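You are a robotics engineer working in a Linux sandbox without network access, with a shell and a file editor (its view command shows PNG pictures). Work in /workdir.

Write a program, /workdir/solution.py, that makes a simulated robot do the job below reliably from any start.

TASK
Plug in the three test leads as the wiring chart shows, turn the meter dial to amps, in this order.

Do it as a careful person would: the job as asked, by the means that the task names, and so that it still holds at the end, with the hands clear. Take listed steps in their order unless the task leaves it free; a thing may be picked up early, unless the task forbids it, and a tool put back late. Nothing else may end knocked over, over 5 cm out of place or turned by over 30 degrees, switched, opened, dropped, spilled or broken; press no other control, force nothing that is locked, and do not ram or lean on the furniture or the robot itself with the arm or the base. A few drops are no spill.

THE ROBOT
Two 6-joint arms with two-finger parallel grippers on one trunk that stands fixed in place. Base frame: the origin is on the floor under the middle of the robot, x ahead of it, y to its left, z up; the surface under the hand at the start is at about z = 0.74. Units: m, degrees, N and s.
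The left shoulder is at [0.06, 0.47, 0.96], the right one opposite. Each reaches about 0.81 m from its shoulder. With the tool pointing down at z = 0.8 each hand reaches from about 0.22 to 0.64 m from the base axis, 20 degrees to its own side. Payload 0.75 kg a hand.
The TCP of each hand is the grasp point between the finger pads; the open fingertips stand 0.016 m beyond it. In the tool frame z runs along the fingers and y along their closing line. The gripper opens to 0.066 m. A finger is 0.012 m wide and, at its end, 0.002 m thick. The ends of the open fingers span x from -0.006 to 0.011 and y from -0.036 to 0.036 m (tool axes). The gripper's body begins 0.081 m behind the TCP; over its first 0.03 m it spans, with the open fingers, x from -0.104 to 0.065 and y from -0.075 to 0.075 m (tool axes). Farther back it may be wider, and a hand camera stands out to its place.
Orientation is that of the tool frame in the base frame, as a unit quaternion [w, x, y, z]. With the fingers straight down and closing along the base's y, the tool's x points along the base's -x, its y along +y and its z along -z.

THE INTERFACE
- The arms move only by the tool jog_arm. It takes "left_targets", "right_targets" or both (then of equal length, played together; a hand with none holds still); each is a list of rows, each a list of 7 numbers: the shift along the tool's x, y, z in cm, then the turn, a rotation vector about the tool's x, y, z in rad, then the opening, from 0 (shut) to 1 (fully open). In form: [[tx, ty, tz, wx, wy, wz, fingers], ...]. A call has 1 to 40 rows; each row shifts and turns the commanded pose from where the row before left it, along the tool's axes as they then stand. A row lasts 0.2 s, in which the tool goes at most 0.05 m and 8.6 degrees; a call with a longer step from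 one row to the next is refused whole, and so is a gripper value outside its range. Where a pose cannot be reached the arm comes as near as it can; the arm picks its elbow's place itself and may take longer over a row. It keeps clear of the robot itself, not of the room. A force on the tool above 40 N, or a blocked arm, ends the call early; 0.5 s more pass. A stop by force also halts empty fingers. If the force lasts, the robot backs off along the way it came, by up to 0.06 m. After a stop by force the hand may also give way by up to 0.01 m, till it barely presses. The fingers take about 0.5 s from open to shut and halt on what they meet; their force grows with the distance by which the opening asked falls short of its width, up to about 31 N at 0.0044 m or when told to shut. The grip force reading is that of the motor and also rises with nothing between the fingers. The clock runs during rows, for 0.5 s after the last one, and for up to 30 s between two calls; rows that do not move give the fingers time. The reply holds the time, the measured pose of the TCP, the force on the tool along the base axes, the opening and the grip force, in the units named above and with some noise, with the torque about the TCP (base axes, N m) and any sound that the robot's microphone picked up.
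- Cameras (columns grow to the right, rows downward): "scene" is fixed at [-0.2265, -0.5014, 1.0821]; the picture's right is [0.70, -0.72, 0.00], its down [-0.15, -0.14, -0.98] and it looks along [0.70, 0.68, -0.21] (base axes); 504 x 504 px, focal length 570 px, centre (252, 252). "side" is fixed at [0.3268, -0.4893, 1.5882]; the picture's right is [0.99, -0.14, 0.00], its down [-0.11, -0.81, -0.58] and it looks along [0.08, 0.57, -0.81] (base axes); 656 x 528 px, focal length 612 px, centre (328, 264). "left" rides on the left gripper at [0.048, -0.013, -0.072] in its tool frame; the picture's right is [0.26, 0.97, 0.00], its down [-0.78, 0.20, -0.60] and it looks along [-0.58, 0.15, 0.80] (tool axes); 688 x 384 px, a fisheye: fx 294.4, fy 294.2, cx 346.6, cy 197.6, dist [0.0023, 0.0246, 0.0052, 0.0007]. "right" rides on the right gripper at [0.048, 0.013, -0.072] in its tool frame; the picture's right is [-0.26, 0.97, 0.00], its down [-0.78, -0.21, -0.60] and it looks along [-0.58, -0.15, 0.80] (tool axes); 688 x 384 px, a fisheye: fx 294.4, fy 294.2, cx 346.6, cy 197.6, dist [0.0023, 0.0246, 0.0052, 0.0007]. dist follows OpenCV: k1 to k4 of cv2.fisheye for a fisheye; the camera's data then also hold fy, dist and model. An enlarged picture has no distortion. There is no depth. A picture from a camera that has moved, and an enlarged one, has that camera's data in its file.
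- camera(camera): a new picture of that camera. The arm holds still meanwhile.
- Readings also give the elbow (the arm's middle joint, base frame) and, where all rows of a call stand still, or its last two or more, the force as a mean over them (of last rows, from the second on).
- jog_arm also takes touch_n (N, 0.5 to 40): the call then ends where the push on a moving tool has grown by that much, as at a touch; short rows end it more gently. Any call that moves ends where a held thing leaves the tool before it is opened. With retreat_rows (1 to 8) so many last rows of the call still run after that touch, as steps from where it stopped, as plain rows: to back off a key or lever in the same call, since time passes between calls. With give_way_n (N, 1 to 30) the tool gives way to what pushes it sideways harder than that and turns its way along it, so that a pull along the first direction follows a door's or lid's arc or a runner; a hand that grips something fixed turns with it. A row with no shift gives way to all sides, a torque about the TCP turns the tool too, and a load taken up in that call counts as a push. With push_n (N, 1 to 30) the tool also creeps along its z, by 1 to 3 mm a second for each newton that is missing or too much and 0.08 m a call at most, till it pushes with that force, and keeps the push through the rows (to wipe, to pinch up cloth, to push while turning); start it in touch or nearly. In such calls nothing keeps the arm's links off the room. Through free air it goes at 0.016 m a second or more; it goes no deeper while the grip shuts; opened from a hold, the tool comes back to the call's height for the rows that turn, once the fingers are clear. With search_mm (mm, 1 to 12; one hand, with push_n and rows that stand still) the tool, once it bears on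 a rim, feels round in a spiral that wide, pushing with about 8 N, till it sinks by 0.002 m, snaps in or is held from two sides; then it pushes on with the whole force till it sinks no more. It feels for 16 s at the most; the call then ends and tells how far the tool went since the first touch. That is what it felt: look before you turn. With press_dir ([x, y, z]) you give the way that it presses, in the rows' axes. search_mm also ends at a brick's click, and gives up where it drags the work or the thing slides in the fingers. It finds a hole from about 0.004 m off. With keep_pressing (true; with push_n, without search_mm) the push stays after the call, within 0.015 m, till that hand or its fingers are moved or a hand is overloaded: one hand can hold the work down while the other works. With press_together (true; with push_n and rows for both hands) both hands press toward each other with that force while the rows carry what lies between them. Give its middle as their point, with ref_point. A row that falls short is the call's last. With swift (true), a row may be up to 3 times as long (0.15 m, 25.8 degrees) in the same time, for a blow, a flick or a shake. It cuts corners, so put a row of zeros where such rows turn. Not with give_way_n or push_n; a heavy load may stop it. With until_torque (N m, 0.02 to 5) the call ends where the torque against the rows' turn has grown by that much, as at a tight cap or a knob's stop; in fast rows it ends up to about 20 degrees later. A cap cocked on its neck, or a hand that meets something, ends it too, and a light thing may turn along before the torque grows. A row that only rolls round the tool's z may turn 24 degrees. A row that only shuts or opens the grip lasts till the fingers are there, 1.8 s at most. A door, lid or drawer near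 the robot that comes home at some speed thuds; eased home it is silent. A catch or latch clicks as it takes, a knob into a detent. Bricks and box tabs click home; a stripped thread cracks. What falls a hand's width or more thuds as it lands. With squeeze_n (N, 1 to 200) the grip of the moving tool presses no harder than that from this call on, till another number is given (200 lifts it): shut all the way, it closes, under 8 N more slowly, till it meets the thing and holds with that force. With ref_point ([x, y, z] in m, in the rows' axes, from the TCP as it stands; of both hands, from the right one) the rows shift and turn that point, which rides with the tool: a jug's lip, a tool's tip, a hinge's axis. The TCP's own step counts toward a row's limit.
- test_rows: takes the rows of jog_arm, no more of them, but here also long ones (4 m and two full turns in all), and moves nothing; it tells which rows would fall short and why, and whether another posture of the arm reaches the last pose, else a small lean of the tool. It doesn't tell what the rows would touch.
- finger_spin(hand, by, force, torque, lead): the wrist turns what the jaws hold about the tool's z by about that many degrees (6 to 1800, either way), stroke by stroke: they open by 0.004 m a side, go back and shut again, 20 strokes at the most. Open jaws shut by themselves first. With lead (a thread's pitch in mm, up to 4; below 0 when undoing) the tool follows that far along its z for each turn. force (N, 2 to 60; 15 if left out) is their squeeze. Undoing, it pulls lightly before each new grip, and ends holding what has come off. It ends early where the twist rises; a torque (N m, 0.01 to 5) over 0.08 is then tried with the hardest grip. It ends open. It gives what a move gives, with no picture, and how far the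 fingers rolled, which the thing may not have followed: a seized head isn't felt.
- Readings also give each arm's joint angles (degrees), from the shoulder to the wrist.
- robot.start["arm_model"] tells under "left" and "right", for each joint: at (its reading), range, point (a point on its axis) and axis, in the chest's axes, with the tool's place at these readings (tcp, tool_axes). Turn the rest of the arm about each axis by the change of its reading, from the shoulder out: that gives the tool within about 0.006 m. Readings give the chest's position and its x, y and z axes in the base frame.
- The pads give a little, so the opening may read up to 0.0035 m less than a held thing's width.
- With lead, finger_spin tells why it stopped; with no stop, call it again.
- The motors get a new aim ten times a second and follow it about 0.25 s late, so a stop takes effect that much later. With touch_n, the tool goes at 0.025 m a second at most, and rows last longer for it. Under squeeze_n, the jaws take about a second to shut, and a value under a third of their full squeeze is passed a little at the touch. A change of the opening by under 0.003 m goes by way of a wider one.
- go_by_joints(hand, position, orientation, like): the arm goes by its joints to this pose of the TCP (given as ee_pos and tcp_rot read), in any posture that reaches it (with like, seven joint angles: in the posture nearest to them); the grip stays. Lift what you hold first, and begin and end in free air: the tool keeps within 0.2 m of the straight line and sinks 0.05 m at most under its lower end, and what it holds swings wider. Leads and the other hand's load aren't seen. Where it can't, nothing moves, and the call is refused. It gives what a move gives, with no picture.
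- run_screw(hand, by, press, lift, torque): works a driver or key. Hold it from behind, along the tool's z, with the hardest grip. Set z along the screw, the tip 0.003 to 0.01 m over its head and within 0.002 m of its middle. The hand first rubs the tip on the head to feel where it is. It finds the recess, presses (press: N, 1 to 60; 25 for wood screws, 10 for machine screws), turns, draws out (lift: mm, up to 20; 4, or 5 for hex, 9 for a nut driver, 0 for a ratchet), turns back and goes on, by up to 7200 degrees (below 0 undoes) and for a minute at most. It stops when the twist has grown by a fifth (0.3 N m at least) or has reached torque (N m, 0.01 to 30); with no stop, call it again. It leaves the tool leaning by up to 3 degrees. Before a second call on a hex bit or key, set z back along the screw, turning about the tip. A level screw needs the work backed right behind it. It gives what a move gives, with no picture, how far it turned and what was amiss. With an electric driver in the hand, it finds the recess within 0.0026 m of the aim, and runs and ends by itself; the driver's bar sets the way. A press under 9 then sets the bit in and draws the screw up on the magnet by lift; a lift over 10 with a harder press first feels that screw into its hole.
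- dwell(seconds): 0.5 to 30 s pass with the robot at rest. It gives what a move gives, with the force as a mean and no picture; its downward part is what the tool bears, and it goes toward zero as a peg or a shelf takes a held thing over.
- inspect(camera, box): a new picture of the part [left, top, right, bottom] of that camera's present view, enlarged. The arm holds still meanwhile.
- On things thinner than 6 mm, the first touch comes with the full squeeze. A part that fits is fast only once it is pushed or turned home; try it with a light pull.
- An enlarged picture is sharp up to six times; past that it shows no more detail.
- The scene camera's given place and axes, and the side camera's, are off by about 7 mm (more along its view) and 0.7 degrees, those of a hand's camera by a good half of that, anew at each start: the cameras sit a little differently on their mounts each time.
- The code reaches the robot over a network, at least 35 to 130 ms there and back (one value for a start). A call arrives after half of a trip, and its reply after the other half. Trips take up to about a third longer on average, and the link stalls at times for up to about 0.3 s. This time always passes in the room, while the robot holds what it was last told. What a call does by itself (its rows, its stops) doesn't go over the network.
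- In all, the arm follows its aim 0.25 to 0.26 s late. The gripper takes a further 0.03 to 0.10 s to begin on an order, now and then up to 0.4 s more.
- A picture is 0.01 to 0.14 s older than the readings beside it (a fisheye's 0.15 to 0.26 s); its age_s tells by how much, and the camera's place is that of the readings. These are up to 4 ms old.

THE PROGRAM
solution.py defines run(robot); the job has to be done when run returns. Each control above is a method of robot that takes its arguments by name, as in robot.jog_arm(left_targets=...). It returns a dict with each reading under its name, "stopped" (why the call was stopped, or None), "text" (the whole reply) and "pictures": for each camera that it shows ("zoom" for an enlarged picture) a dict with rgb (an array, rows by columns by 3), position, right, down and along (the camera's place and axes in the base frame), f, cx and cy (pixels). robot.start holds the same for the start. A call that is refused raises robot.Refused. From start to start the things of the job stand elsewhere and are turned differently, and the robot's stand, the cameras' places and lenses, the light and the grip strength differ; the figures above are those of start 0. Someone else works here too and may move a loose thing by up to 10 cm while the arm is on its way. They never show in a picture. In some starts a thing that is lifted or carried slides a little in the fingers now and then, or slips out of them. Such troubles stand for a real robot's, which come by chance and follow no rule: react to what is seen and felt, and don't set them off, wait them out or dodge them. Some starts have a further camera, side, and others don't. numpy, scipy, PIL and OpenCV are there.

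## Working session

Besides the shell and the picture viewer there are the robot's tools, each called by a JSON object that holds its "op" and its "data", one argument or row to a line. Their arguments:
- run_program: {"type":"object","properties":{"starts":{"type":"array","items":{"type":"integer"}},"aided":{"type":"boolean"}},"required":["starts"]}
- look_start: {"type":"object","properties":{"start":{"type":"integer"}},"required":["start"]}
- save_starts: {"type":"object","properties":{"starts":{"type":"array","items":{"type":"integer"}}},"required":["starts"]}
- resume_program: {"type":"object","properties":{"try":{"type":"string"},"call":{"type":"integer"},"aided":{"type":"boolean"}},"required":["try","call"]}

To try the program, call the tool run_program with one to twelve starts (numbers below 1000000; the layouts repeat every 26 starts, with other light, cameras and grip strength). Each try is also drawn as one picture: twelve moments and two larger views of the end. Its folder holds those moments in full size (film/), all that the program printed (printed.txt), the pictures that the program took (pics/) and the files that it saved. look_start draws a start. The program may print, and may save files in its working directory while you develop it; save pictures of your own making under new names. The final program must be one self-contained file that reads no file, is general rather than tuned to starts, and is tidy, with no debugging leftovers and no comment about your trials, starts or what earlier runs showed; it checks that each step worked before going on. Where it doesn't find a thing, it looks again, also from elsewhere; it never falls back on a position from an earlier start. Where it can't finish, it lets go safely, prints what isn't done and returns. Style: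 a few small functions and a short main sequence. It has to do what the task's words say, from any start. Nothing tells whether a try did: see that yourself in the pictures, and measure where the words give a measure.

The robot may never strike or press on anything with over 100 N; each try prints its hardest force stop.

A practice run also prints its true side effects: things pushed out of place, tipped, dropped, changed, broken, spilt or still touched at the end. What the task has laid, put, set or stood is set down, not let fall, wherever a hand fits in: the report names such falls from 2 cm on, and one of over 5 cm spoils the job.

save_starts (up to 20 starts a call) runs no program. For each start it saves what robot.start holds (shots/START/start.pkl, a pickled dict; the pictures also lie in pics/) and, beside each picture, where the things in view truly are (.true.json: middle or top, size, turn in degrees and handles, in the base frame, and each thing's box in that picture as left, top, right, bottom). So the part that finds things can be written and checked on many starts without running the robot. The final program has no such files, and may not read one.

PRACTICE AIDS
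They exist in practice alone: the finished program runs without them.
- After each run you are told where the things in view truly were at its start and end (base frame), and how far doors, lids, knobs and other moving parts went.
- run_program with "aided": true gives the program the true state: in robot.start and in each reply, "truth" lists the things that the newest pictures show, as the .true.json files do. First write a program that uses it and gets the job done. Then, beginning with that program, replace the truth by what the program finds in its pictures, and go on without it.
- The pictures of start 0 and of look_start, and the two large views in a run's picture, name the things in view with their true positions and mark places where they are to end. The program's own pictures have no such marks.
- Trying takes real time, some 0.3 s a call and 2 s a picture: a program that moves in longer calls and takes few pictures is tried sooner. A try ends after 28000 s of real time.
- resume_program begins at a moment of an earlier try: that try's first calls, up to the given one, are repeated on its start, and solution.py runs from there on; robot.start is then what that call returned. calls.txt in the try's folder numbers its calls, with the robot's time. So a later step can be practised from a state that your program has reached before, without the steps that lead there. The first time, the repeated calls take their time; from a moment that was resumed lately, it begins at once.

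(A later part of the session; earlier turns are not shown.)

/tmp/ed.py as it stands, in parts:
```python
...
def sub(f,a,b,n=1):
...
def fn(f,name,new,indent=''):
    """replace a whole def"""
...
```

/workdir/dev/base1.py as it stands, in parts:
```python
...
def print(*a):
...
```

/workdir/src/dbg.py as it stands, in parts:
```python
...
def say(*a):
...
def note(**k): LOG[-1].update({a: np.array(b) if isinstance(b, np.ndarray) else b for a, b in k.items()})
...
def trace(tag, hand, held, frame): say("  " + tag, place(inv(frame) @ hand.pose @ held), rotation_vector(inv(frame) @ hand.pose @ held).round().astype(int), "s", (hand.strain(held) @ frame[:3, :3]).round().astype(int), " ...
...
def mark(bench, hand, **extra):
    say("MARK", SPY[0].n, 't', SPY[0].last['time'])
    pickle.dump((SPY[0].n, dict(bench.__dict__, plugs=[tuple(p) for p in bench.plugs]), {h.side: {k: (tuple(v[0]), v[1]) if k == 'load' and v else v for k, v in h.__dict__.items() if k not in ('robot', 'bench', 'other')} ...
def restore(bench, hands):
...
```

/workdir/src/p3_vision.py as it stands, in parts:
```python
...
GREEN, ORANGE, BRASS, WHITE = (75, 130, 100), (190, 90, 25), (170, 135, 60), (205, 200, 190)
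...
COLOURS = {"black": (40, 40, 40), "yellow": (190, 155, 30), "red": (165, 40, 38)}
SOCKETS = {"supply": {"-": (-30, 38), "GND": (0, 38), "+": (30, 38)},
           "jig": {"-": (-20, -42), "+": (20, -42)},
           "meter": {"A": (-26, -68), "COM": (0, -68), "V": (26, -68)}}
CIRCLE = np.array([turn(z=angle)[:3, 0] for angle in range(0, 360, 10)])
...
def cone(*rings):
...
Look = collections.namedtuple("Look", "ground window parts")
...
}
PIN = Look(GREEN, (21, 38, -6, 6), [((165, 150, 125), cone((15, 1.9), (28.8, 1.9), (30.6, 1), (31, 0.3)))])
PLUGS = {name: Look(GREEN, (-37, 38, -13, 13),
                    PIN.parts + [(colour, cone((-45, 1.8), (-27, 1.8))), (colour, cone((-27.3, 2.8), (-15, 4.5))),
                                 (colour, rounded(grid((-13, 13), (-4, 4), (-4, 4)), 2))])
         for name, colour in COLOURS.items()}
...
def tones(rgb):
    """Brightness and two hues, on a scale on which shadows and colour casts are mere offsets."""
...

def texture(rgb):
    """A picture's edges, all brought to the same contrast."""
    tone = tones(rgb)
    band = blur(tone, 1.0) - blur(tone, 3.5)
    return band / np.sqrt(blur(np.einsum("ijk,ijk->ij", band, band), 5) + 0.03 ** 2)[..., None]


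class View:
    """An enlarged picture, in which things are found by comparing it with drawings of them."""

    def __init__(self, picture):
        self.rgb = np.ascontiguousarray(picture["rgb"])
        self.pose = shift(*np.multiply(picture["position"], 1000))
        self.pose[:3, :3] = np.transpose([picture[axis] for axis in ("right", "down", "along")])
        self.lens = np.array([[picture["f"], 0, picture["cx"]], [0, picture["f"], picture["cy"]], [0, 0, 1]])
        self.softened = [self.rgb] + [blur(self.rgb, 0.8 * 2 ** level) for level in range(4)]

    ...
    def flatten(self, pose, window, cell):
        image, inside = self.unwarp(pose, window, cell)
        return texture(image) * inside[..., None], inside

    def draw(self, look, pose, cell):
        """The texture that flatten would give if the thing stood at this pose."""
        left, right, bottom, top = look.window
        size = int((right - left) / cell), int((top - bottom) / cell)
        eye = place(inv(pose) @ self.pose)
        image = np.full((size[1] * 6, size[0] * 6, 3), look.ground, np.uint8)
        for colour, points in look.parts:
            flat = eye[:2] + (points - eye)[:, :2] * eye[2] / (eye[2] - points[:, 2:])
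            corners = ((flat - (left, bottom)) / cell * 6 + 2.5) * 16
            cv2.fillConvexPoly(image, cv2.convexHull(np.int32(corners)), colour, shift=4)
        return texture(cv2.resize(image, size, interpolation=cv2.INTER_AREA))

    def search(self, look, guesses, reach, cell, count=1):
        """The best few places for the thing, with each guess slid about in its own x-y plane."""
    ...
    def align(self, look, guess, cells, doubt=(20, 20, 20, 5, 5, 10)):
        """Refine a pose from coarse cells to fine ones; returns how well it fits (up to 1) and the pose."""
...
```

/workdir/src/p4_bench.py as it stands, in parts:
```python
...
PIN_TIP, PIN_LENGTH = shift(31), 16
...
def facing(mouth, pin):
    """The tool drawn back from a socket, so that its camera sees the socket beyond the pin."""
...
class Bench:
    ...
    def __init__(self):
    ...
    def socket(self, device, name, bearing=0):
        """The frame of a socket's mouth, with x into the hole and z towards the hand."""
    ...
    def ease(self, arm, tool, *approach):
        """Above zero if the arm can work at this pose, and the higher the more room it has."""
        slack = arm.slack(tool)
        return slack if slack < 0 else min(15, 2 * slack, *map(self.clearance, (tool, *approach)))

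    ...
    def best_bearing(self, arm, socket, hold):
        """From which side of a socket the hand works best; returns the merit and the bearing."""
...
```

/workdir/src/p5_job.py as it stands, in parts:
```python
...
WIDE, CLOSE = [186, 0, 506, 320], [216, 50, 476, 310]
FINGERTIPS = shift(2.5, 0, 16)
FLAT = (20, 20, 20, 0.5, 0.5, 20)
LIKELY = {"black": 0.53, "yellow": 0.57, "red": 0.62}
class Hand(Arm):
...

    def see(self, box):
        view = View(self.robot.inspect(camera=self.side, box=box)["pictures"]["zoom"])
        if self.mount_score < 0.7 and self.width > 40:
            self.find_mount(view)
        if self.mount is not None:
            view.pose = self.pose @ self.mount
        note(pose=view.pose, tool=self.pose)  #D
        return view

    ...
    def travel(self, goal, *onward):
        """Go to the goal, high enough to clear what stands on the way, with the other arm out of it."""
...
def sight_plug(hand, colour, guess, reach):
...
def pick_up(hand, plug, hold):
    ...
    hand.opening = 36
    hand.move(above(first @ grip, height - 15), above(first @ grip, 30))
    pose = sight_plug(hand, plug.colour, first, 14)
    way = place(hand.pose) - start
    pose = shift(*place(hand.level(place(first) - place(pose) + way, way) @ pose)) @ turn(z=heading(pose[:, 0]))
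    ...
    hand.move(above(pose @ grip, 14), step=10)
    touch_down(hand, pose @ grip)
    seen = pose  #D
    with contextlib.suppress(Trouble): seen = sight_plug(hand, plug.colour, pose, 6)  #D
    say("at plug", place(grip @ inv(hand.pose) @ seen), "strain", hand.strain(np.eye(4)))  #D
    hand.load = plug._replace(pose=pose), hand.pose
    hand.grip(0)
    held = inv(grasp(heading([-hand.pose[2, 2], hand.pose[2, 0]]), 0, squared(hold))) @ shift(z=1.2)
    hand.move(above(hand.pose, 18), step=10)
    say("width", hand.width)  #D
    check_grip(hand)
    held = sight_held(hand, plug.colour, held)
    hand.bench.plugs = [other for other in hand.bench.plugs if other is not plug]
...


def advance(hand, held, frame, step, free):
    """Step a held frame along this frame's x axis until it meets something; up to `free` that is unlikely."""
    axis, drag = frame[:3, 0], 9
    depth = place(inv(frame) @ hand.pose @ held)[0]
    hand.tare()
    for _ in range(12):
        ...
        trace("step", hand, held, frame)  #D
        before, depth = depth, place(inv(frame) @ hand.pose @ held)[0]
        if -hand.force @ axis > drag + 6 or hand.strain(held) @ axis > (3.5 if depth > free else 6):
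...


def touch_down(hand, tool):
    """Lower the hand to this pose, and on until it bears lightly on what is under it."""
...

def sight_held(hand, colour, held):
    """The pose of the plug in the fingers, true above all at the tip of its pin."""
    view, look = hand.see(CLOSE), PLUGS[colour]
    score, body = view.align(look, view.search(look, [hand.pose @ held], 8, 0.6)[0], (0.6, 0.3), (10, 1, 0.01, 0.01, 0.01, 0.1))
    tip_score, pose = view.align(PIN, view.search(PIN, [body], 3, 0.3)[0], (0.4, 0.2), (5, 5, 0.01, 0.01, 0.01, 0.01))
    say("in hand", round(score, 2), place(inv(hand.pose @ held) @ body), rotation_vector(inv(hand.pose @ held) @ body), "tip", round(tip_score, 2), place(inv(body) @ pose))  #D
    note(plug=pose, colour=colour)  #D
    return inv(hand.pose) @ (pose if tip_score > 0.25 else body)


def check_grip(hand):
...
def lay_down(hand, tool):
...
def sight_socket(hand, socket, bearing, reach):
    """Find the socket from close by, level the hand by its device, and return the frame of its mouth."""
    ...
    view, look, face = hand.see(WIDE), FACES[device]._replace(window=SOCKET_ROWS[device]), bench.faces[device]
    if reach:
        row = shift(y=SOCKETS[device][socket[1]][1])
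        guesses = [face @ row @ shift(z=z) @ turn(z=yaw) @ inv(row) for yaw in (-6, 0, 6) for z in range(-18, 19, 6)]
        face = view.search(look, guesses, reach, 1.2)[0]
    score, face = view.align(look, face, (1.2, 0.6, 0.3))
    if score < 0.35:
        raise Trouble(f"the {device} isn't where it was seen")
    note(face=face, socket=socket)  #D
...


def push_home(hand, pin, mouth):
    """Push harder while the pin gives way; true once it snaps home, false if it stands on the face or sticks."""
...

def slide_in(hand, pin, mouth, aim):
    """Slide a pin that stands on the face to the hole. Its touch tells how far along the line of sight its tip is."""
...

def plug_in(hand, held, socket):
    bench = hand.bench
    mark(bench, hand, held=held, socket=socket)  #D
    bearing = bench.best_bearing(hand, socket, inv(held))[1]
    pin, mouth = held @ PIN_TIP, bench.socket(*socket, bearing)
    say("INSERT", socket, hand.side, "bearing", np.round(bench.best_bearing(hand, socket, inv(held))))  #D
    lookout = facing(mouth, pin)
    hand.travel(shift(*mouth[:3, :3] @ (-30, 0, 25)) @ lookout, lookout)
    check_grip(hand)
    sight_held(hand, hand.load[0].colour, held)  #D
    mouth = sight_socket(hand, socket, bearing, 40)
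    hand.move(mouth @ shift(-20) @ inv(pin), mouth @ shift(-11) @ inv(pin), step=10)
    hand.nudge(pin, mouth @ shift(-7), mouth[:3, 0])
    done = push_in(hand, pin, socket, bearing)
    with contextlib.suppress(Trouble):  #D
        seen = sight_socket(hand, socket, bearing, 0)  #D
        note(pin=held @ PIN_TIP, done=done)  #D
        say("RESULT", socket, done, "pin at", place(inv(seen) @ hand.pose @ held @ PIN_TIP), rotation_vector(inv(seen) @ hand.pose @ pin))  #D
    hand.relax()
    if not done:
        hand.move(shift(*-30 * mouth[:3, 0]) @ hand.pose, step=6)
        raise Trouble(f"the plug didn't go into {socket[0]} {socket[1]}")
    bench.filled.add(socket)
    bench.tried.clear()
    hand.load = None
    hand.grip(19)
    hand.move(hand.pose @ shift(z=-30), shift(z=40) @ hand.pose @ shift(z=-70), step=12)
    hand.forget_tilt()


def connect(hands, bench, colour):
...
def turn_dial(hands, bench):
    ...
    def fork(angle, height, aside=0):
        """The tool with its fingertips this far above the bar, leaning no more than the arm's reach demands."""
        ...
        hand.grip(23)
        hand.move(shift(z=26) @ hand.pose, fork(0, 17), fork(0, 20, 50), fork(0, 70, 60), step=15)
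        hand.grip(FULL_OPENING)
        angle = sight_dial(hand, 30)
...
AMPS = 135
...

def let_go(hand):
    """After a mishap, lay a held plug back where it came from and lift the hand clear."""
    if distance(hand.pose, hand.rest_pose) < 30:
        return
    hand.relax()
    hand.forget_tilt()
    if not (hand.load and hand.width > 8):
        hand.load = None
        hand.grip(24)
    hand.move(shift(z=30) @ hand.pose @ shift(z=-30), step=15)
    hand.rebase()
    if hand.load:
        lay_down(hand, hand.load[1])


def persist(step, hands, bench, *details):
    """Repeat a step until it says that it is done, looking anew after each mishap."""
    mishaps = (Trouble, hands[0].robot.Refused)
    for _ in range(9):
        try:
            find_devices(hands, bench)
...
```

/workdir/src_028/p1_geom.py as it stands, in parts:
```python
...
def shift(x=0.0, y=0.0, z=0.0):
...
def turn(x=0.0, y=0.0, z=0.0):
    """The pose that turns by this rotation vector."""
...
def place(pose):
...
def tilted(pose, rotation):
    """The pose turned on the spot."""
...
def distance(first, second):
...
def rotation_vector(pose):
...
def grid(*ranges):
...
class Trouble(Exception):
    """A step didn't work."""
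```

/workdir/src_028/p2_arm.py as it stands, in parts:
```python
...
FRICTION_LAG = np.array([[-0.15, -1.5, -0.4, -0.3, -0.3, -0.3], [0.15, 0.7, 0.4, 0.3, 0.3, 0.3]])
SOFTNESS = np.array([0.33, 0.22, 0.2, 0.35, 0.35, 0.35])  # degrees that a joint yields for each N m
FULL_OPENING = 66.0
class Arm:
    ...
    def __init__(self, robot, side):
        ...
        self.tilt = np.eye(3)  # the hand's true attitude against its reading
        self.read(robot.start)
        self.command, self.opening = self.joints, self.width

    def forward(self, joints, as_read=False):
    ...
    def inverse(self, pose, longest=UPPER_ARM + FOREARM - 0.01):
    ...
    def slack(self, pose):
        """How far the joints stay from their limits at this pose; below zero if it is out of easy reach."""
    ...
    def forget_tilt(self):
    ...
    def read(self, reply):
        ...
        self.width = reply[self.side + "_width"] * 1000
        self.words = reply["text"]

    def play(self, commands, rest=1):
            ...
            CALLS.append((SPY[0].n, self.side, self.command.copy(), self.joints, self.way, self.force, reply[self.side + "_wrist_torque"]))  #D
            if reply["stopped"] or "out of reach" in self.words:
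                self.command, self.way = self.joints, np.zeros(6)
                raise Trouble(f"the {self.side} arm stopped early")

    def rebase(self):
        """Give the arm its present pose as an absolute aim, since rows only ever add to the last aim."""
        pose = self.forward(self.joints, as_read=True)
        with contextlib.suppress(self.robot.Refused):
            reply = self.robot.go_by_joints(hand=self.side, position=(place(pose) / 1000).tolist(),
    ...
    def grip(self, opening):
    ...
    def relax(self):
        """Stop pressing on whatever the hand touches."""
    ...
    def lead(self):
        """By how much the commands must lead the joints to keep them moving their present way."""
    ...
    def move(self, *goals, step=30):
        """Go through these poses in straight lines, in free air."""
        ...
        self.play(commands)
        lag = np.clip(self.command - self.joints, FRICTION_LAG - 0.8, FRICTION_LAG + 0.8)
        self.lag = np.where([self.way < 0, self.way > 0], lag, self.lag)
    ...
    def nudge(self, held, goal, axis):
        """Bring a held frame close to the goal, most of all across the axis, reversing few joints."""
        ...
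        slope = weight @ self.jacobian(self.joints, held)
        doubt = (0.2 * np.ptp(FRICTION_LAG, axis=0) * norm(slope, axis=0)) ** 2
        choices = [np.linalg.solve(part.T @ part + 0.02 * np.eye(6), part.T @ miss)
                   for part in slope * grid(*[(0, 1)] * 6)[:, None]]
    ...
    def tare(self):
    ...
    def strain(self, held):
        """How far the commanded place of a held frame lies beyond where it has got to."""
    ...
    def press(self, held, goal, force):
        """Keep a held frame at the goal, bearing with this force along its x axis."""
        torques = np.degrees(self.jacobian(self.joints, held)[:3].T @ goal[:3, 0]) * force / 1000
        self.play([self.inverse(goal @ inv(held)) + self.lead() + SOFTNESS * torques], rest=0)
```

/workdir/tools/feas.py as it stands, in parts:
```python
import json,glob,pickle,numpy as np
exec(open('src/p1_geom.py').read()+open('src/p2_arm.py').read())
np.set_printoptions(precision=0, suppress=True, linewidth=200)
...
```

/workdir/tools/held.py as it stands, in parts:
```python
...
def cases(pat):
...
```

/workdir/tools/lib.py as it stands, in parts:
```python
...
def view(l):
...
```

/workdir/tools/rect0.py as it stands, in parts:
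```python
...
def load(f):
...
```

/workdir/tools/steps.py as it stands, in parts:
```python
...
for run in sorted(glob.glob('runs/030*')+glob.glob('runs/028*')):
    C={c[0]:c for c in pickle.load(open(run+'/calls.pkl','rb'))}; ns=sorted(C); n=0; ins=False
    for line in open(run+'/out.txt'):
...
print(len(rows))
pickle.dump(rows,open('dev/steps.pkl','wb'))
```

```bash
cd /workdir && cat > tools/steps3.py <<'E'
from lib import *
np.set_printoptions(precision=2)
rows=pickle.load(open('dev/steps.pkl','rb')); CC={}
for r in rows:
    if r[9] not in CC: CC[r[9]]=pickle.load(open(r[9]+'/calls.pkl','rb'))
    C=CC[r[9]]; i=[c[0] for c in C].index(r[10])
    for j in (3,4):
        if r[3][j]==0 and abs(r[4][j])>0.55:
            print(r[9][5:],r[10],'ins' if r[0] else 'pick','j',j,'pitch %d'%r[8][4],'prev dc',(C[i-1][2]-C[i-2][2])[3:],'dc',r[3],'dq',r[4],'lag0 %.2f'%r[1][j], 'depth',r[7][0])
E
python3 tools/steps3.py | cut -c1-220; cat src/x4.py | head -30
```

```text
028_start0 39 pick j 4 pitch 54 prev dc [ 0.    0.27 -0.69] dc [-0.08  0.85 -0.6   0.    0.    0.  ] dq [-0.03  0.5  -0.99  0.51  0.65 -0.81] lag0 0.37 depth -7.2
028_start0 76 ins j 3 pitch 27 prev dc [ 0.   -0.06 -0.52] dc [-0.27  0.   -0.35  0.    0.   -0.04] dq [-0.37  0.01 -0.2  -0.74 -0.21  0.15] lag0 -0.20 depth -5.7
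028_start0 331 pick j 3 pitch 23 prev dc [ 1.07 -0.29 -0.76] dc [ 0.    0.43  0.    0.   -0.07 -0.06] dq [-0.02  0.26 -0.    0.77 -0.27 -0.49] lag0 -0.35 depth -13.5
028_start2 65 pick j 4 pitch 81 prev dc [-3.18  4.9   1.53] dc [ 0.    0.97 -0.63 -0.94  0.    0.51] dq [ 0.22  0.58 -0.86 -0.62  0.87  0.96] lag0 0.25 depth -13.7
028_start2 86 pick j 4 pitch 75 prev dc [-1.19  0.    0.65] dc [ 0.    0.89 -0.62 -0.38  0.    0.28] dq [ 0.05  0.48 -0.76 -0.19  0.63 -0.09] lag0 0.24 depth -8.2
028_start2 87 pick j 4 pitch 76 prev dc [-0.38  0.    0.28] dc [ 0.    0.76 -0.41 -0.21  0.    0.31] dq [ 0.31  0.45 -0.52 -0.74  0.72  0.02] lag0 -0.39 depth -8.5
028_start2 110 pick j 4 pitch 76 prev dc [0.   0.   0.14] dc [ 0.07  0.67 -0.3   0.    0.    0.3 ] dq [ 0.09  0.61 -0.99 -0.1   1.15  0.01] lag0 -0.17 depth -8.5
028_start2 131 pick j 4 pitch 75 prev dc [-0.76  0.    0.17] dc [ 0.06  0.84 -0.7   0.    0.    0.13] dq [ 0.04  0.57 -0.95 -0.08  0.97 -0.43] lag0 0.25 depth -8.3
028_start2 152 pick j 4 pitch 76 prev dc [-0.53  0.    0.16] dc [ 0.    0.82 -0.56 -0.2   0.    0.16] dq [ 0.11  0.38 -0.57 -0.29  0.58 -0.03] lag0 -0.02 depth -7.8
028_start2 173 pick j 4 pitch 75 prev dc [ 0.    0.   -0.69] dc [ 0.    0.73 -0.37 -0.12  0.    0.53] dq [ 0.02  0.71 -0.82  0.01  0.7  -0.26] lag0 0.38 depth -7.8
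030_start0 31 ins j 3 pitch 28 prev dc [ 0.   -0.04 -0.21] dc [-0.36  0.   -0.36  0.   -0.31 -0.63] dq [-0.22  0.06 -0.44  0.76  0.09 -1.01] lag0 -0.05 depth -3.7
030_start0 63 pick j 3 pitch 26 prev dc [-5.63 -0.64  5.76] dc [ 0.28  0.7  -0.62  0.    0.   -1.43] dq [ 0.19  0.7  -0.35  0.84 -0.25 -2.37] lag0 0.56 depth -8.9
030_start0 64 pick j 3 pitch 26 prev dc [ 0.    0.   -1.43] dc [ 0.06  0.58 -0.4   0.    0.    1.16] dq [ 0.23  0.53 -0.68 -1.    0.04  2.39] lag0 -0.28 depth -6.2
030_start0 289 ins j 3 pitch 25 prev dc [ 2.07  0.   -1.33] dc [ 0.    0.31 -0.11  0.    0.   -0.43] dq [-0.01  0.39 -0.02 -0.64  0.1   0.53] lag0 0.03 depth -3.7
030_start0 395 ins j 3 pitch 25 prev dc [ 3.29 -0.05 -3.17] dc [ 0.    0.37 -0.21  0.   -0.    0.  ] dq [ 0.05  0.22 -0.04  1.03  0.16 -0.93] lag0 0.33 depth -2.4
030_start3 111 pick j 3 pitch 24 prev dc [-8.07  4.19  7.86] dc [ 0.34  0.41 -0.16  0.    0.    0.29] dq [ 0.46  0.28 -0.09 -0.72 -0.12  0.96] lag0 0.57 depth -12.2
030_start3 264 ins j 3 pitch 31 prev dc [ 0.    0.   -0.38] dc [-0.24  0.19 -0.36  0.    0.   -0.29] dq [-0.23  0.29 -0.27 -1.08 -0.06  0.8 ] lag0 -1.08 depth -3.3
030_start5 193 ins j 3 pitch 32 prev dc [0. 0. 0.] dc [-0.01  0.33 -0.21  0.    0.    0.  ] dq [-0.07  0.07 -0.33  0.58  0.11 -0.75] lag0 0.36 depth -3.3
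def _run(robot):
    bench = Bench(); h = Hand(robot, "right", bench); l = Hand(robot, "left", bench)
    def go(tag, T):
        try: h.move(T)
        except Trouble as e: say("trouble", e)
        say(tag, place(h.pose), "cmd-j", h.command - h.joints)
    def sync():
        T = h.pose
        try:
            r = robot.go_by_joints(hand="right", position=(place(T) / 1000).tolist(), orientation=np.roll(Rotation.from_matrix(T[:3, :3]).as_quat(), 1).tolist())
            h.command = h.joints; h.read(r); say("synced", place(T), place(h.pose), h.command - h.joints)
        except robot.Refused as e: say("refused", e); h.command = h.joints
    go("a", shift(323, -150, 850) @ turn(y=180))
    go("near", shift(370, -15, 930) @ turn(y=180))
    robot.camera(camera="scene"); robot.camera(camera="left")
    go("a", shift(323, -150, 850) @ turn(y=180))
    l.park()
    go("other arm", shift(374, 120, 1012) @ turn(y=180))
    robot.camera(camera="scene")
    sync()
    go("back", shift(280, -150, 790) @ turn(y=180))
    go("keepout", shift(170, -150, 790) @ turn(y=180))
    sync()
    go("back", shift(300, -150, 850) @ turn(y=180))
    go("back", shift(280, -150, 790) @ turn(y=180))
```

```bash
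cd /workdir && cat > tools/held2.py <<'E'
import lib
from held import *
np.set_printoptions(precision=1)
C=cases(['030','028'])
old=lib.tones
def chroma(rgb): return cv2.transform(np.float32(rgb),np.float32([[0,0,0],[1,-1,0],[0,.5,-.5]])/150)
R=[]
for c in C:
    l=c['held'][0]; v=view(l); v.pose=l['pose']; look=PLUGS[l['colour']]._replace(window=(8,36,-10,10))
    lib.tones=chroma
    g=v.search(look,[l['plug']],8,.3)[0]
    s,p=v.align(look,g,(.3,.15),(10,10,10,.01,.01,1))
    lib.tones=old
    d=inv(l['plug'])@p
    t=place(inv(c['est']@PIN_TIP)@c['true']@PIN_TIP) if c['true'] is not None else None
    n=place(inv(PIN_TIP)@d@PIN_TIP)
    clean=c['end']['n']-l['n']<36
    print(c['run'][5:],l['n'],l['colour'][0],l['args']['camera'][0],'%.2f'%s,n,'yaw %.1f'%rotation_vector(d)[2],'true',t,'*' if clean else '')
    if clean and t is not None: R.append((l['colour'],t,t-n))
print(np.mean([r[1] for r in R],0),np.std([r[1] for r in R],0))
for k in COLOURS: print(k,np.mean([r[2] for r in R if r[0]==k],0),np.std([r[2] for r in R if r[0]==k],0))
E
python3 tools/held2.py
```

```text
028_start0 69 b l 0.73 [ 0.4 -0.7 -2.4] yaw 1.2 true [-0.4 -0.4  1.4] *
028_start0 260 b l 0.65 [ 1.3 -0.6 -6.1] yaw -0.3 true None 
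028_start1 23 b l 0.63 [ 0.2 -0.2 -1.7] yaw -0.3 true [-1.5  1.1  2.5] *
028_start1 112 b l 0.72 [ 0.3 -0.8 -2.8] yaw -0.4 true [-0.9  0.4  1.7] *
028_start2 21 b l 0.63 [ 1.2 -0.6 -2.8] yaw 1.5 true [-1.5 -0.3 -0. ] *
028_start2 242 y l 0.65 [-0.7  0.   0.7] yaw 0.4 true [0.4 0.9 1.7] *
030_start0 22 b l 0.63 [ 2.4 -1.7 -8.1] yaw 0.6 true [0.3 0.1 1.4] *
030_start0 71 b l 0.65 [ 2.7 -0.7 -8.5] yaw 0.8 true None 
030_start0 173 b l 0.54 [ 3.1 -0.6 -9.1] yaw -0.0 true None 
030_start0 280 b l 0.52 [ 1.3  0.1 -4.9] yaw 0.6 true None 
030_start0 386 b l 0.53 [-0.4  0.4 -2.8] yaw 0.1 true [-1.6  1.4  0.8] *
030_start0 430 y l 0.64 [ 4.7  0.4 -2.6] yaw 0.2 true [3.8 1.2 0.1] *
030_start0 481 y r 0.56 [ 0.9  0.7 -4.3] yaw 2.2 true [ 0.  -1.   0.9] 
030_start0 561 r l 0.67 [ 1.  -0.8 -2.9] yaw 0.1 true [ 0.5  0.  -0.8] *
030_start1 24 b l 0.57 [ 1.6 -0.6 -5.1] yaw -1.1 true [-0.3  0.7  1. ] *
030_start1 66 b l 0.61 [ 0.9  0.6 -4.5] yaw 0.6 true [ 0.9  0.3 -5.3] *
030_start1 116 y l 0.70 [ 0.2 -0.7 -2.5] yaw 1.1 true [-0.4 -0.7  1.4] *
030_start1 159 y r 0.71 [-1.2  0.3 -0.3] yaw 0.2 true [-1.8  0.2  1.4] *
030_start1 200 r l 0.74 [-0.5 -0.6 -1.6] yaw 0.2 true [-1.2  0.2  1.9] *
030_start1 246 r r 0.72 [-0.6  0.5 -1.8] yaw -0.4 true [-1.5 -0.   1.1] *
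030_start2 21 b l 0.65 [ 1.6 -1.  -4.7] yaw 1.5 true [-0.  -0.6 -0.3] *
030_start2 61 b r 0.66 [ 1.7  0.9 -4.2] yaw 1.3 true [ 0.7 -0.4 -1.2] *
030_start3 22 b l 0.56 [ 2.3 -0.7 -5.1] yaw 1.4 true [ 1.  -0.4 -0.2] *
030_start3 74 b r 0.71 [ 0.4  0.7 -3.6] yaw 0.1 true [-0.8  0.1  1. ] *
030_start3 120 y r 0.57 [-1.4 -1.1 -1.4] yaw -2.2 true [-2.3 -0.6  0. ] *
030_start3 165 y r 0.75 [-1.   0.2  0.1] yaw 0.5 true [-1.3 -0.5  1.5] *
030_start3 205 r r 0.67 [ 1.   0.1 -2.1] yaw -1.3 true [ 2.5 -0.1 -5.3] *
030_start3 255 r l 0.73 [ 0.6 -1.  -3.2] yaw -0.5 true [-0.4  0.5 -0. ] *
030_start4 25 b l 0.56 [-0.5 -0.3 -1.8] yaw 1.5 true [-1.2 -0.8  3. ] *
030_start4 72 b l 0.56 [ 1.8 -1.5 -4.9] yaw -0.2 true [ 0.2 -0.3 -0.2] *
030_start4 114 y r 0.57 [-0.2 -0.7 -2.4] yaw -0.9 true [-0.2 -1.   0.2] *
030_start4 160 y r 0.77 [ 0.2  0.4 -1.7] yaw -0.6 true [-0.4  0.2  0.4] *
030_start4 198 r l 0.80 [ 1.2 -0.9 -5.2] yaw 0.3 true [-1.6  0.  -0.6] *
030_start4 243 r r 0.79 [ 1.   0.3 -2.3] yaw -1.8 true [ 0.1  0.7 -0.6] *
030_start5 76 b r 0.68 [ 1.9  0.6 -5.4] yaw -0.9 true None 
030_start5 182 b r 0.75 [ 3.7  1.2 -8.2] yaw -0.3 true [-2.8  1.1 -3.3] 
030_start5 245 y r 0.52 [-0.1  1.2 -1.9] yaw -0.4 true [-1.   0.8 -0.5] *
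030_start5 369 r r 0.75 [ 0.2  0.5 -2. ] yaw -0.4 true [ 0.1  0.4 -0.7] *
030_start5 409 r l 0.79 [-0.1 -0.4 -1.5] yaw 0.3 true [-2.  -0.1 -1.1] *
[-0.4  0.1  0.2] [1.3 0.6 1.8]
black [-1.4  0.4  4.3] [0.6 0.9 2.1]
yellow [-0.4  0.   2. ] [0.6 0.5 0.9]
red [-0.8  0.4  1.8] [1.1 0.6 2.1]
```

```bash
cd /workdir && cat > /tmp/e4.py <<'E'
from ed import *
A='p2_arm.py'; V='p3_vision.py'; B='p4_bench.py'; J='p5_job.py'
sub(A,'''SOFTNESS = ''','''LAG_SPREAD = np.array([0.5, 1.4, 0.8, 0.15, 0.25, 0.15])
REVERSAL_DOUBT = np.array([0.06, 0.44, 0.16, 0.3, 0.15, 0.2])
SOFTNESS = ''')
sub(A,'FRICTION_LAG - 0.8, FRICTION_LAG + 0.8','FRICTION_LAG - LAG_SPREAD, FRICTION_LAG + LAG_SPREAD')
sub(A,'(0.2 * np.ptp(FRICTION_LAG, axis=0) * norm','(REVERSAL_DOUBT * norm')
sub(A,'0.02 * np.eye(6)','0.15 * np.eye(6)')
sub(A,'''        self.read(robot.start)
''','''        self.adrift = False  # whether the arm's aim may differ from the command kept here
        self.snapped = False  # whether a plug was heard to snap home
        self.read(robot.start)
''')
sub(A,'''        self.words = reply["text"]
''','''        self.snapped |= "snap" in reply["text"]
''')
sub(A,'''"out of reach" in self.words:
                self.command, self.way = self.joints, np.zeros(6)
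''','''"out of reach" in reply["text"]:
                self.command, self.way = self.joints, np.zeros(6)
                self.adrift |= not reply["stopped"]
''')
sub(A,'''        pose = self.forward(self.joints, as_read=True)
        with''','''        self.relax()
        pose = self.forward(self.joints, as_read=True)
        with''')
sub(A,'''            self.command, self.way = self.joints, np.zeros(6)
            self.read(reply)''','''            self.command, self.adrift = self.joints, False
            self.read(reply)''')
sub(A,'+ self.lead() + SOFTNESS * torques','+ self.lead() + self.sag + SOFTNESS * torques')
# vision: outlines by hue alone
sub(V,'''def texture(rgb):
    """A picture's edges, all brought to the same contrast."""
    tone = tones(rgb)
''','''def hues(rgb):
    """Colour without brightness, in which a shiny thing shows only by its outline."""
    return cv2.transform(np.float32(rgb), np.float32([[0, 0, 0], [1, -1, 0], [0, 0.5, -0.5]]) / 150)


def texture(tone):
    """A picture's edges, all brought to the same contrast."""
''')
sub(V,'def __init__(self, picture):\n','def __init__(self, picture, palette=tones):\n        self.palette = palette\n')
sub(V,'return texture(image) *','return texture(self.palette(image)) *')
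sub(V,'texture(cv2.resize(image, size, interpolation=cv2.INTER_AREA))','texture(self.palette(cv2.resize(image, size, interpolation=cv2.INTER_AREA)))')
sub(V,'''PIN = Look(GREEN, (21, 38, -6, 6), [((165, 150, 125), cone((15, 1.9), (28.8, 1.9), (30.6, 1), (31, 0.3)))])
''','''PIN = (165, 150, 125), cone((15, 1.9), (28.8, 1.9), (30.6, 1), (31, 0.3))
''')
sub(V,'''                    PIN.parts + [(colour, cone((-45, 1.8), (-27, 1.8))), (colour, cone((-27.3, 2.8), (-15, 4.5))),
                                 (colour,''','''                    [PIN, (colour, cone((-45, 1.8), (-27, 1.8))), (colour, cone((-27.3, 2.8), (-15, 4.5))),
                     (colour,''')
sub(B,'''        slack = arm.slack(tool)
        return slack if slack < 0 else min(15, 2 * slack, *map''','''        slack, wrist_bend = arm.slack(tool), arm.inverse(tool)[4]
        return slack if slack < 0 else min(15, 2 * slack, wrist_bend / 2 - 7, *map''')
sub(J,'''    def see(self, box):
        view = View(self.robot.inspect(camera=self.side, box=box)["pictures"]["zoom"])''','''    def see(self, box, palette=tones):
        view = View(self.robot.inspect(camera=self.side, box=box)["pictures"]["zoom"], palette)''')
sub(J,'''    touch_down(hand, pose @ grip)
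    seen = pose  #D
    with contextlib.suppress(Trouble): seen = sight_plug(hand, plug.colour, pose, 6)  #D
    say("at plug", place(grip @ inv(hand.pose) @ seen), "strain", hand.strain(np.eye(4)))  #D
''','''    touch_down(hand, pose @ grip)
    hand.grip(14)  # The fingers slip off whatever lies beside the plug, and can then reach the table.
    touch_down(hand, hand.pose)
''')
sub(J,'@ shift(z=1.2)','@ shift(z=1.6 - abs(hold.side) / 12)')
fn(J,'sight_held','''
def sight_held(hand, colour, held):
    """The pose of the plug in the fingers, from the outline of its front against the mat."""
    view, look = hand.see(CLOSE, hues), PLUGS[colour]._replace(window=(8, 36, -10, 10))
    score, pose = view.align(look, view.search(look, [hand.pose @ held], 9, 0.3)[0], (0.3, 0.15), (10, 10, 0.01, 0.01, 0.01, 0.3))
    say("in hand", round(score, 2), place(inv(hand.pose @ held) @ pose), rotation_vector(inv(hand.pose @ held) @ pose)[2].round(1), "free z", place(inv(pose) @ view.align(look, pose, (.3, .15), (10, 10, 10, .01, .01, 1))[1])[2].round(1))  #D
    note(plug=pose, colour=colour)  #D
    return inv(hand.pose) @ pose if score > 0.25 else held
''')
fn(J,'push_home','''
def depth_in(hand, pin, mouth):
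    return place(inv(mouth) @ hand.pose @ pin)[0]


def push_home(hand, pin, mouth):
    """Push harder and harder, at last with a wiggle, unless the pin stands on the face or has snapped home."""
    start = inv(mouth) @ hand.pose @ pin
    for stroke, force in enumerate(range(3, 24, 2)):
        depth = depth_in(hand, pin, mouth)
        if hand.snapped or (depth < INSIDE and force > 9) or depth > PIN_LENGTH + 10:
            break
        wiggle = turn(*2.5 * np.roll(CIRCLE[9 * stroke % 36], 1))
        attitude = wiggle if force > 13 else np.eye(4) if depth > 8 else start
        hand.press(pin, mouth @ tilted(shift(depth, *start[1:3, 3]), attitude[:3, :3]), force)
        trace(f"push {force}", hand, pin, mouth)  #D
    hand.press(pin, hand.pose @ pin, 7 if hand.snapped else 1.5)
''')
fn(J,'slide_in','''
def as_felt(hand, pin, mouth):
    """A picture leaves open how far off the pin's tip is; where it met the face early, it is that much farther."""
    eye, tip = (place(inv(mouth) @ hand.pose @ frame) for frame in (hand.mount, pin))
    say("touch", tip)  #D
    return shift(*(place(pin) - place(hand.mount)) * np.clip(tip[0], -4, 0) / (eye[0] - tip[0])) @ pin
''')
fn(J,'push_in','''
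def feed(hand, pin, socket, bearing):
    """Set the pin into the socket and push it home; if it lands on the face, lift it and aim a little differently."""
    for aim in ((0, 0.3), (0, 0.8), (0, -1.2), (0.8, 2), (-1, 0), (1, -2)):
        mouth = hand.bench.socket(*socket, bearing) @ shift(0, *aim)
        hand.move(mouth @ shift(-20) @ inv(pin), mouth @ shift(-11) @ inv(pin), step=10)
        hand.nudge(pin, mouth @ shift(-7), mouth[:3, 0])
        check_grip(hand)
        mouth = sight_socket(hand, socket, bearing, 8)
        note(pin=pin)  #D
        advance(hand, pin, mouth @ shift(0, *aim), 2.5, -3.5)
        push_home(hand, pin, mouth)
        if hand.snapped or depth_in(hand, pin, mouth) > INSIDE:
            break
        pin = as_felt(hand, pin, mouth)
    for _ in range(3):
        if not hand.snapped and depth_in(hand, pin, mouth) > INSIDE:
            say("REGRIP")  #D
            hand.grip(15)  # It sticks askew; a new grip lets it line up with the hole.
            hand.grip(0)
            push_home(hand, pin, mouth)
''')
fn(J,'plug_in','''
def plug_in(hand, held, socket):
    bench = hand.bench
    mark(bench, hand, held=held, socket=socket)  #D
    bearing = bench.best_bearing(hand, socket, inv(held))[1]
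    pin, mouth = held @ PIN_TIP, bench.socket(*socket, bearing)
    say("INSERT", socket, hand.side, "bearing", np.round(bench.best_bearing(hand, socket, inv(held))), hand.inverse(mouth @ inv(pin)).round())  #D
    hand.travel(shift(*mouth[:3, :3] @ (-30, 0, 25)) @ facing(mouth, pin), facing(mouth, pin))
    check_grip(hand)
    sight_socket(hand, socket, bearing, 40)
    hand.snapped = False
    with contextlib.suppress(Trouble):
        feed(hand, pin, socket, bearing)
    with contextlib.suppress(Trouble):  #D
        say("RESULT", socket, hand.snapped)  #D
        seen = sight_socket(hand, socket, bearing, 4)  #D
        note(pin=pin, done=hand.snapped)  #D
        say("pin at", place(inv(seen) @ hand.pose @ pin), rotation_vector(inv(seen) @ hand.pose @ pin))  #D
    hand.relax()
    mouth = bench.socket(*socket, bearing)
    if hand.snapped or depth_in(hand, pin, mouth) > INSIDE:  # Pulling it out again would lift the device.
        hand.load = None
        hand.grip(19)
    if not hand.snapped:
        raise Trouble(f"the plug didn't go into {socket[0]} {socket[1]}")
    bench.filled.add(socket)
    bench.tried.clear()
    hand.move(hand.pose @ shift(z=-30), shift(z=40) @ hand.pose @ shift(z=-70), step=12)
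    hand.forget_tilt()
''')
sub(J,'''    if reach:
        row = shift(y=SOCKETS[device][socket[1]][1])
        guesses = [face @ row @ shift(z=z) @ turn(z=yaw) @ inv(row) for yaw in (-6, 0, 6) for z in range(-18, 19, 6)]
        face = view.search(look, guesses, reach, 1.2)[0]
    score, face = view.align(look, face, (1.2, 0.6, 0.3))
''','''    row = shift(y=SOCKETS[device][socket[1]][1])
    guesses = [face @ row @ shift(z=z) @ turn(z=yaw) @ inv(row) for yaw, z in grid((-6, 0, 6), range(-18, 19, 6))
               if max(abs(yaw), abs(z)) < reach / 2]
    score, face = view.align(look, view.search(look, guesses, reach, 1.2)[0], (1.2, 0.6, 0.3))
    if score < 0.35: say("LOW socket", score)  #D
''')
sub(J,'''    depth = place(inv(frame) @ hand.pose @ held)[0]
    hand.tare()''','''    depth = depth_in(hand, held, frame)''')
sub(J,'before, depth = depth, place(inv(frame) @ hand.pose @ held)[0]','before, depth = depth, depth_in(hand, held, frame)')
sub(J,'''        hand.nudge(pin, mouth @ shift(-7), mouth[:3, 0])
''','''        hand.nudge(pin, mouth @ shift(-7), mouth[:3, 0])
        hand.tare()
''')
sub(J,'FLAT = (20','INSIDE = 3  # a pin that is deeper than this has found the hole\nFLAT = (20')
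sub(J,'''        with contextlib.suppress(Trouble):
            hand.move(*[fork(turned, -9) for turned in np.linspace(angle, AMPS + 6, 30)])
''','''        for _ in range(3):
            with contextlib.suppress(Trouble):
                angle = rotation_vector(inv(fork(0, -9)) @ hand.pose)[2]
                hand.move(*[fork(turned, -9) for turned in np.linspace(angle, AMPS + 6, 24)])
                break
''')
sub(J,'''        hand.move(shift(z=26) @ hand.pose, fork(0, 17), fork(0, 20, 50), fork(0, 70, 60), step=15)
''','''        hand.move(shift(z=28) @ hand.pose, step=15)
        hand.move(fork(0, 21), fork(0, 24, 50), fork(0, 70, 60), step=15)
''')
fn(J,'let_go','''
def let_go(hand):
    """After a mishap, lay a held plug back where it came from and lift the hand clear."""
    if distance(hand.pose, hand.rest_pose) < 30:
        return
    try:
        hand.relax()
        hand.forget_tilt()
        if not (hand.load and hand.width > 2):
            hand.load = None
            hand.grip(19)
        hand.move(hand.pose @ shift(z=-20), shift(z=30) @ hand.pose @ shift(z=-35), step=15)
        if hand.adrift:
            hand.rebase()
        if hand.load:
            lay_down(hand, hand.load[1])
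    finally:
        hand.load = None
        hand.grip(24)
''')
sub('dbg.py','''SPY[0].last['time'])
    pickle''','''SPY[0].last['time'])
    pickle''')
E
python3 /tmp/e4.py && sh tools/build.sh && python3 tools/plan.py; sed -i 's/\\|^in hand\\|^INSERT/\\|^width 1[01]/' tools/brief.sh
```

```text
54 0.7 l40,0,0 | r40,0,24 | l40,0,0 | l40,0,-12 | l40,14,24 | r40,-14,-24
55 0.7 l40,-14,-24 | r40,0,12 | r40,0,-12 | r40,0,0 | l40,7,12 | r40,-14,-24
57 0.6 l33,-14,-24 | r40,0,12 | r40,0,-24 | r26,0,0 | l40,0,0 | r40,0,0
61 0.7 l40,-14,-24 | l40,0,0 | l40,0,0 | r40,0,0 | l40,0,0 | r40,0,0
66 1.3 SHIFT l-26,0,0 c15 | l26,0,0 | l40,0,0 | r40,0,-12 | l40,0,24 | r40,0,0
73 0.7 l40,0,-24 | r40,0,12 | r40,0,12 | r40,0,0 | l40,14,24 | r40,-7,-24
77 2.0 SHIFT l-26,-10,0 c12 | r40,0,12 | SHIFT l7,0,0 c36 | r40,0,0 | l40,0,-12 | r40,0,0
85 1.6 l40,-14,-24 | l40,0,24 | l26,0,-24 | SHIFT r-26,0,-15 c16 | l40,0,0 | r40,0,0
```

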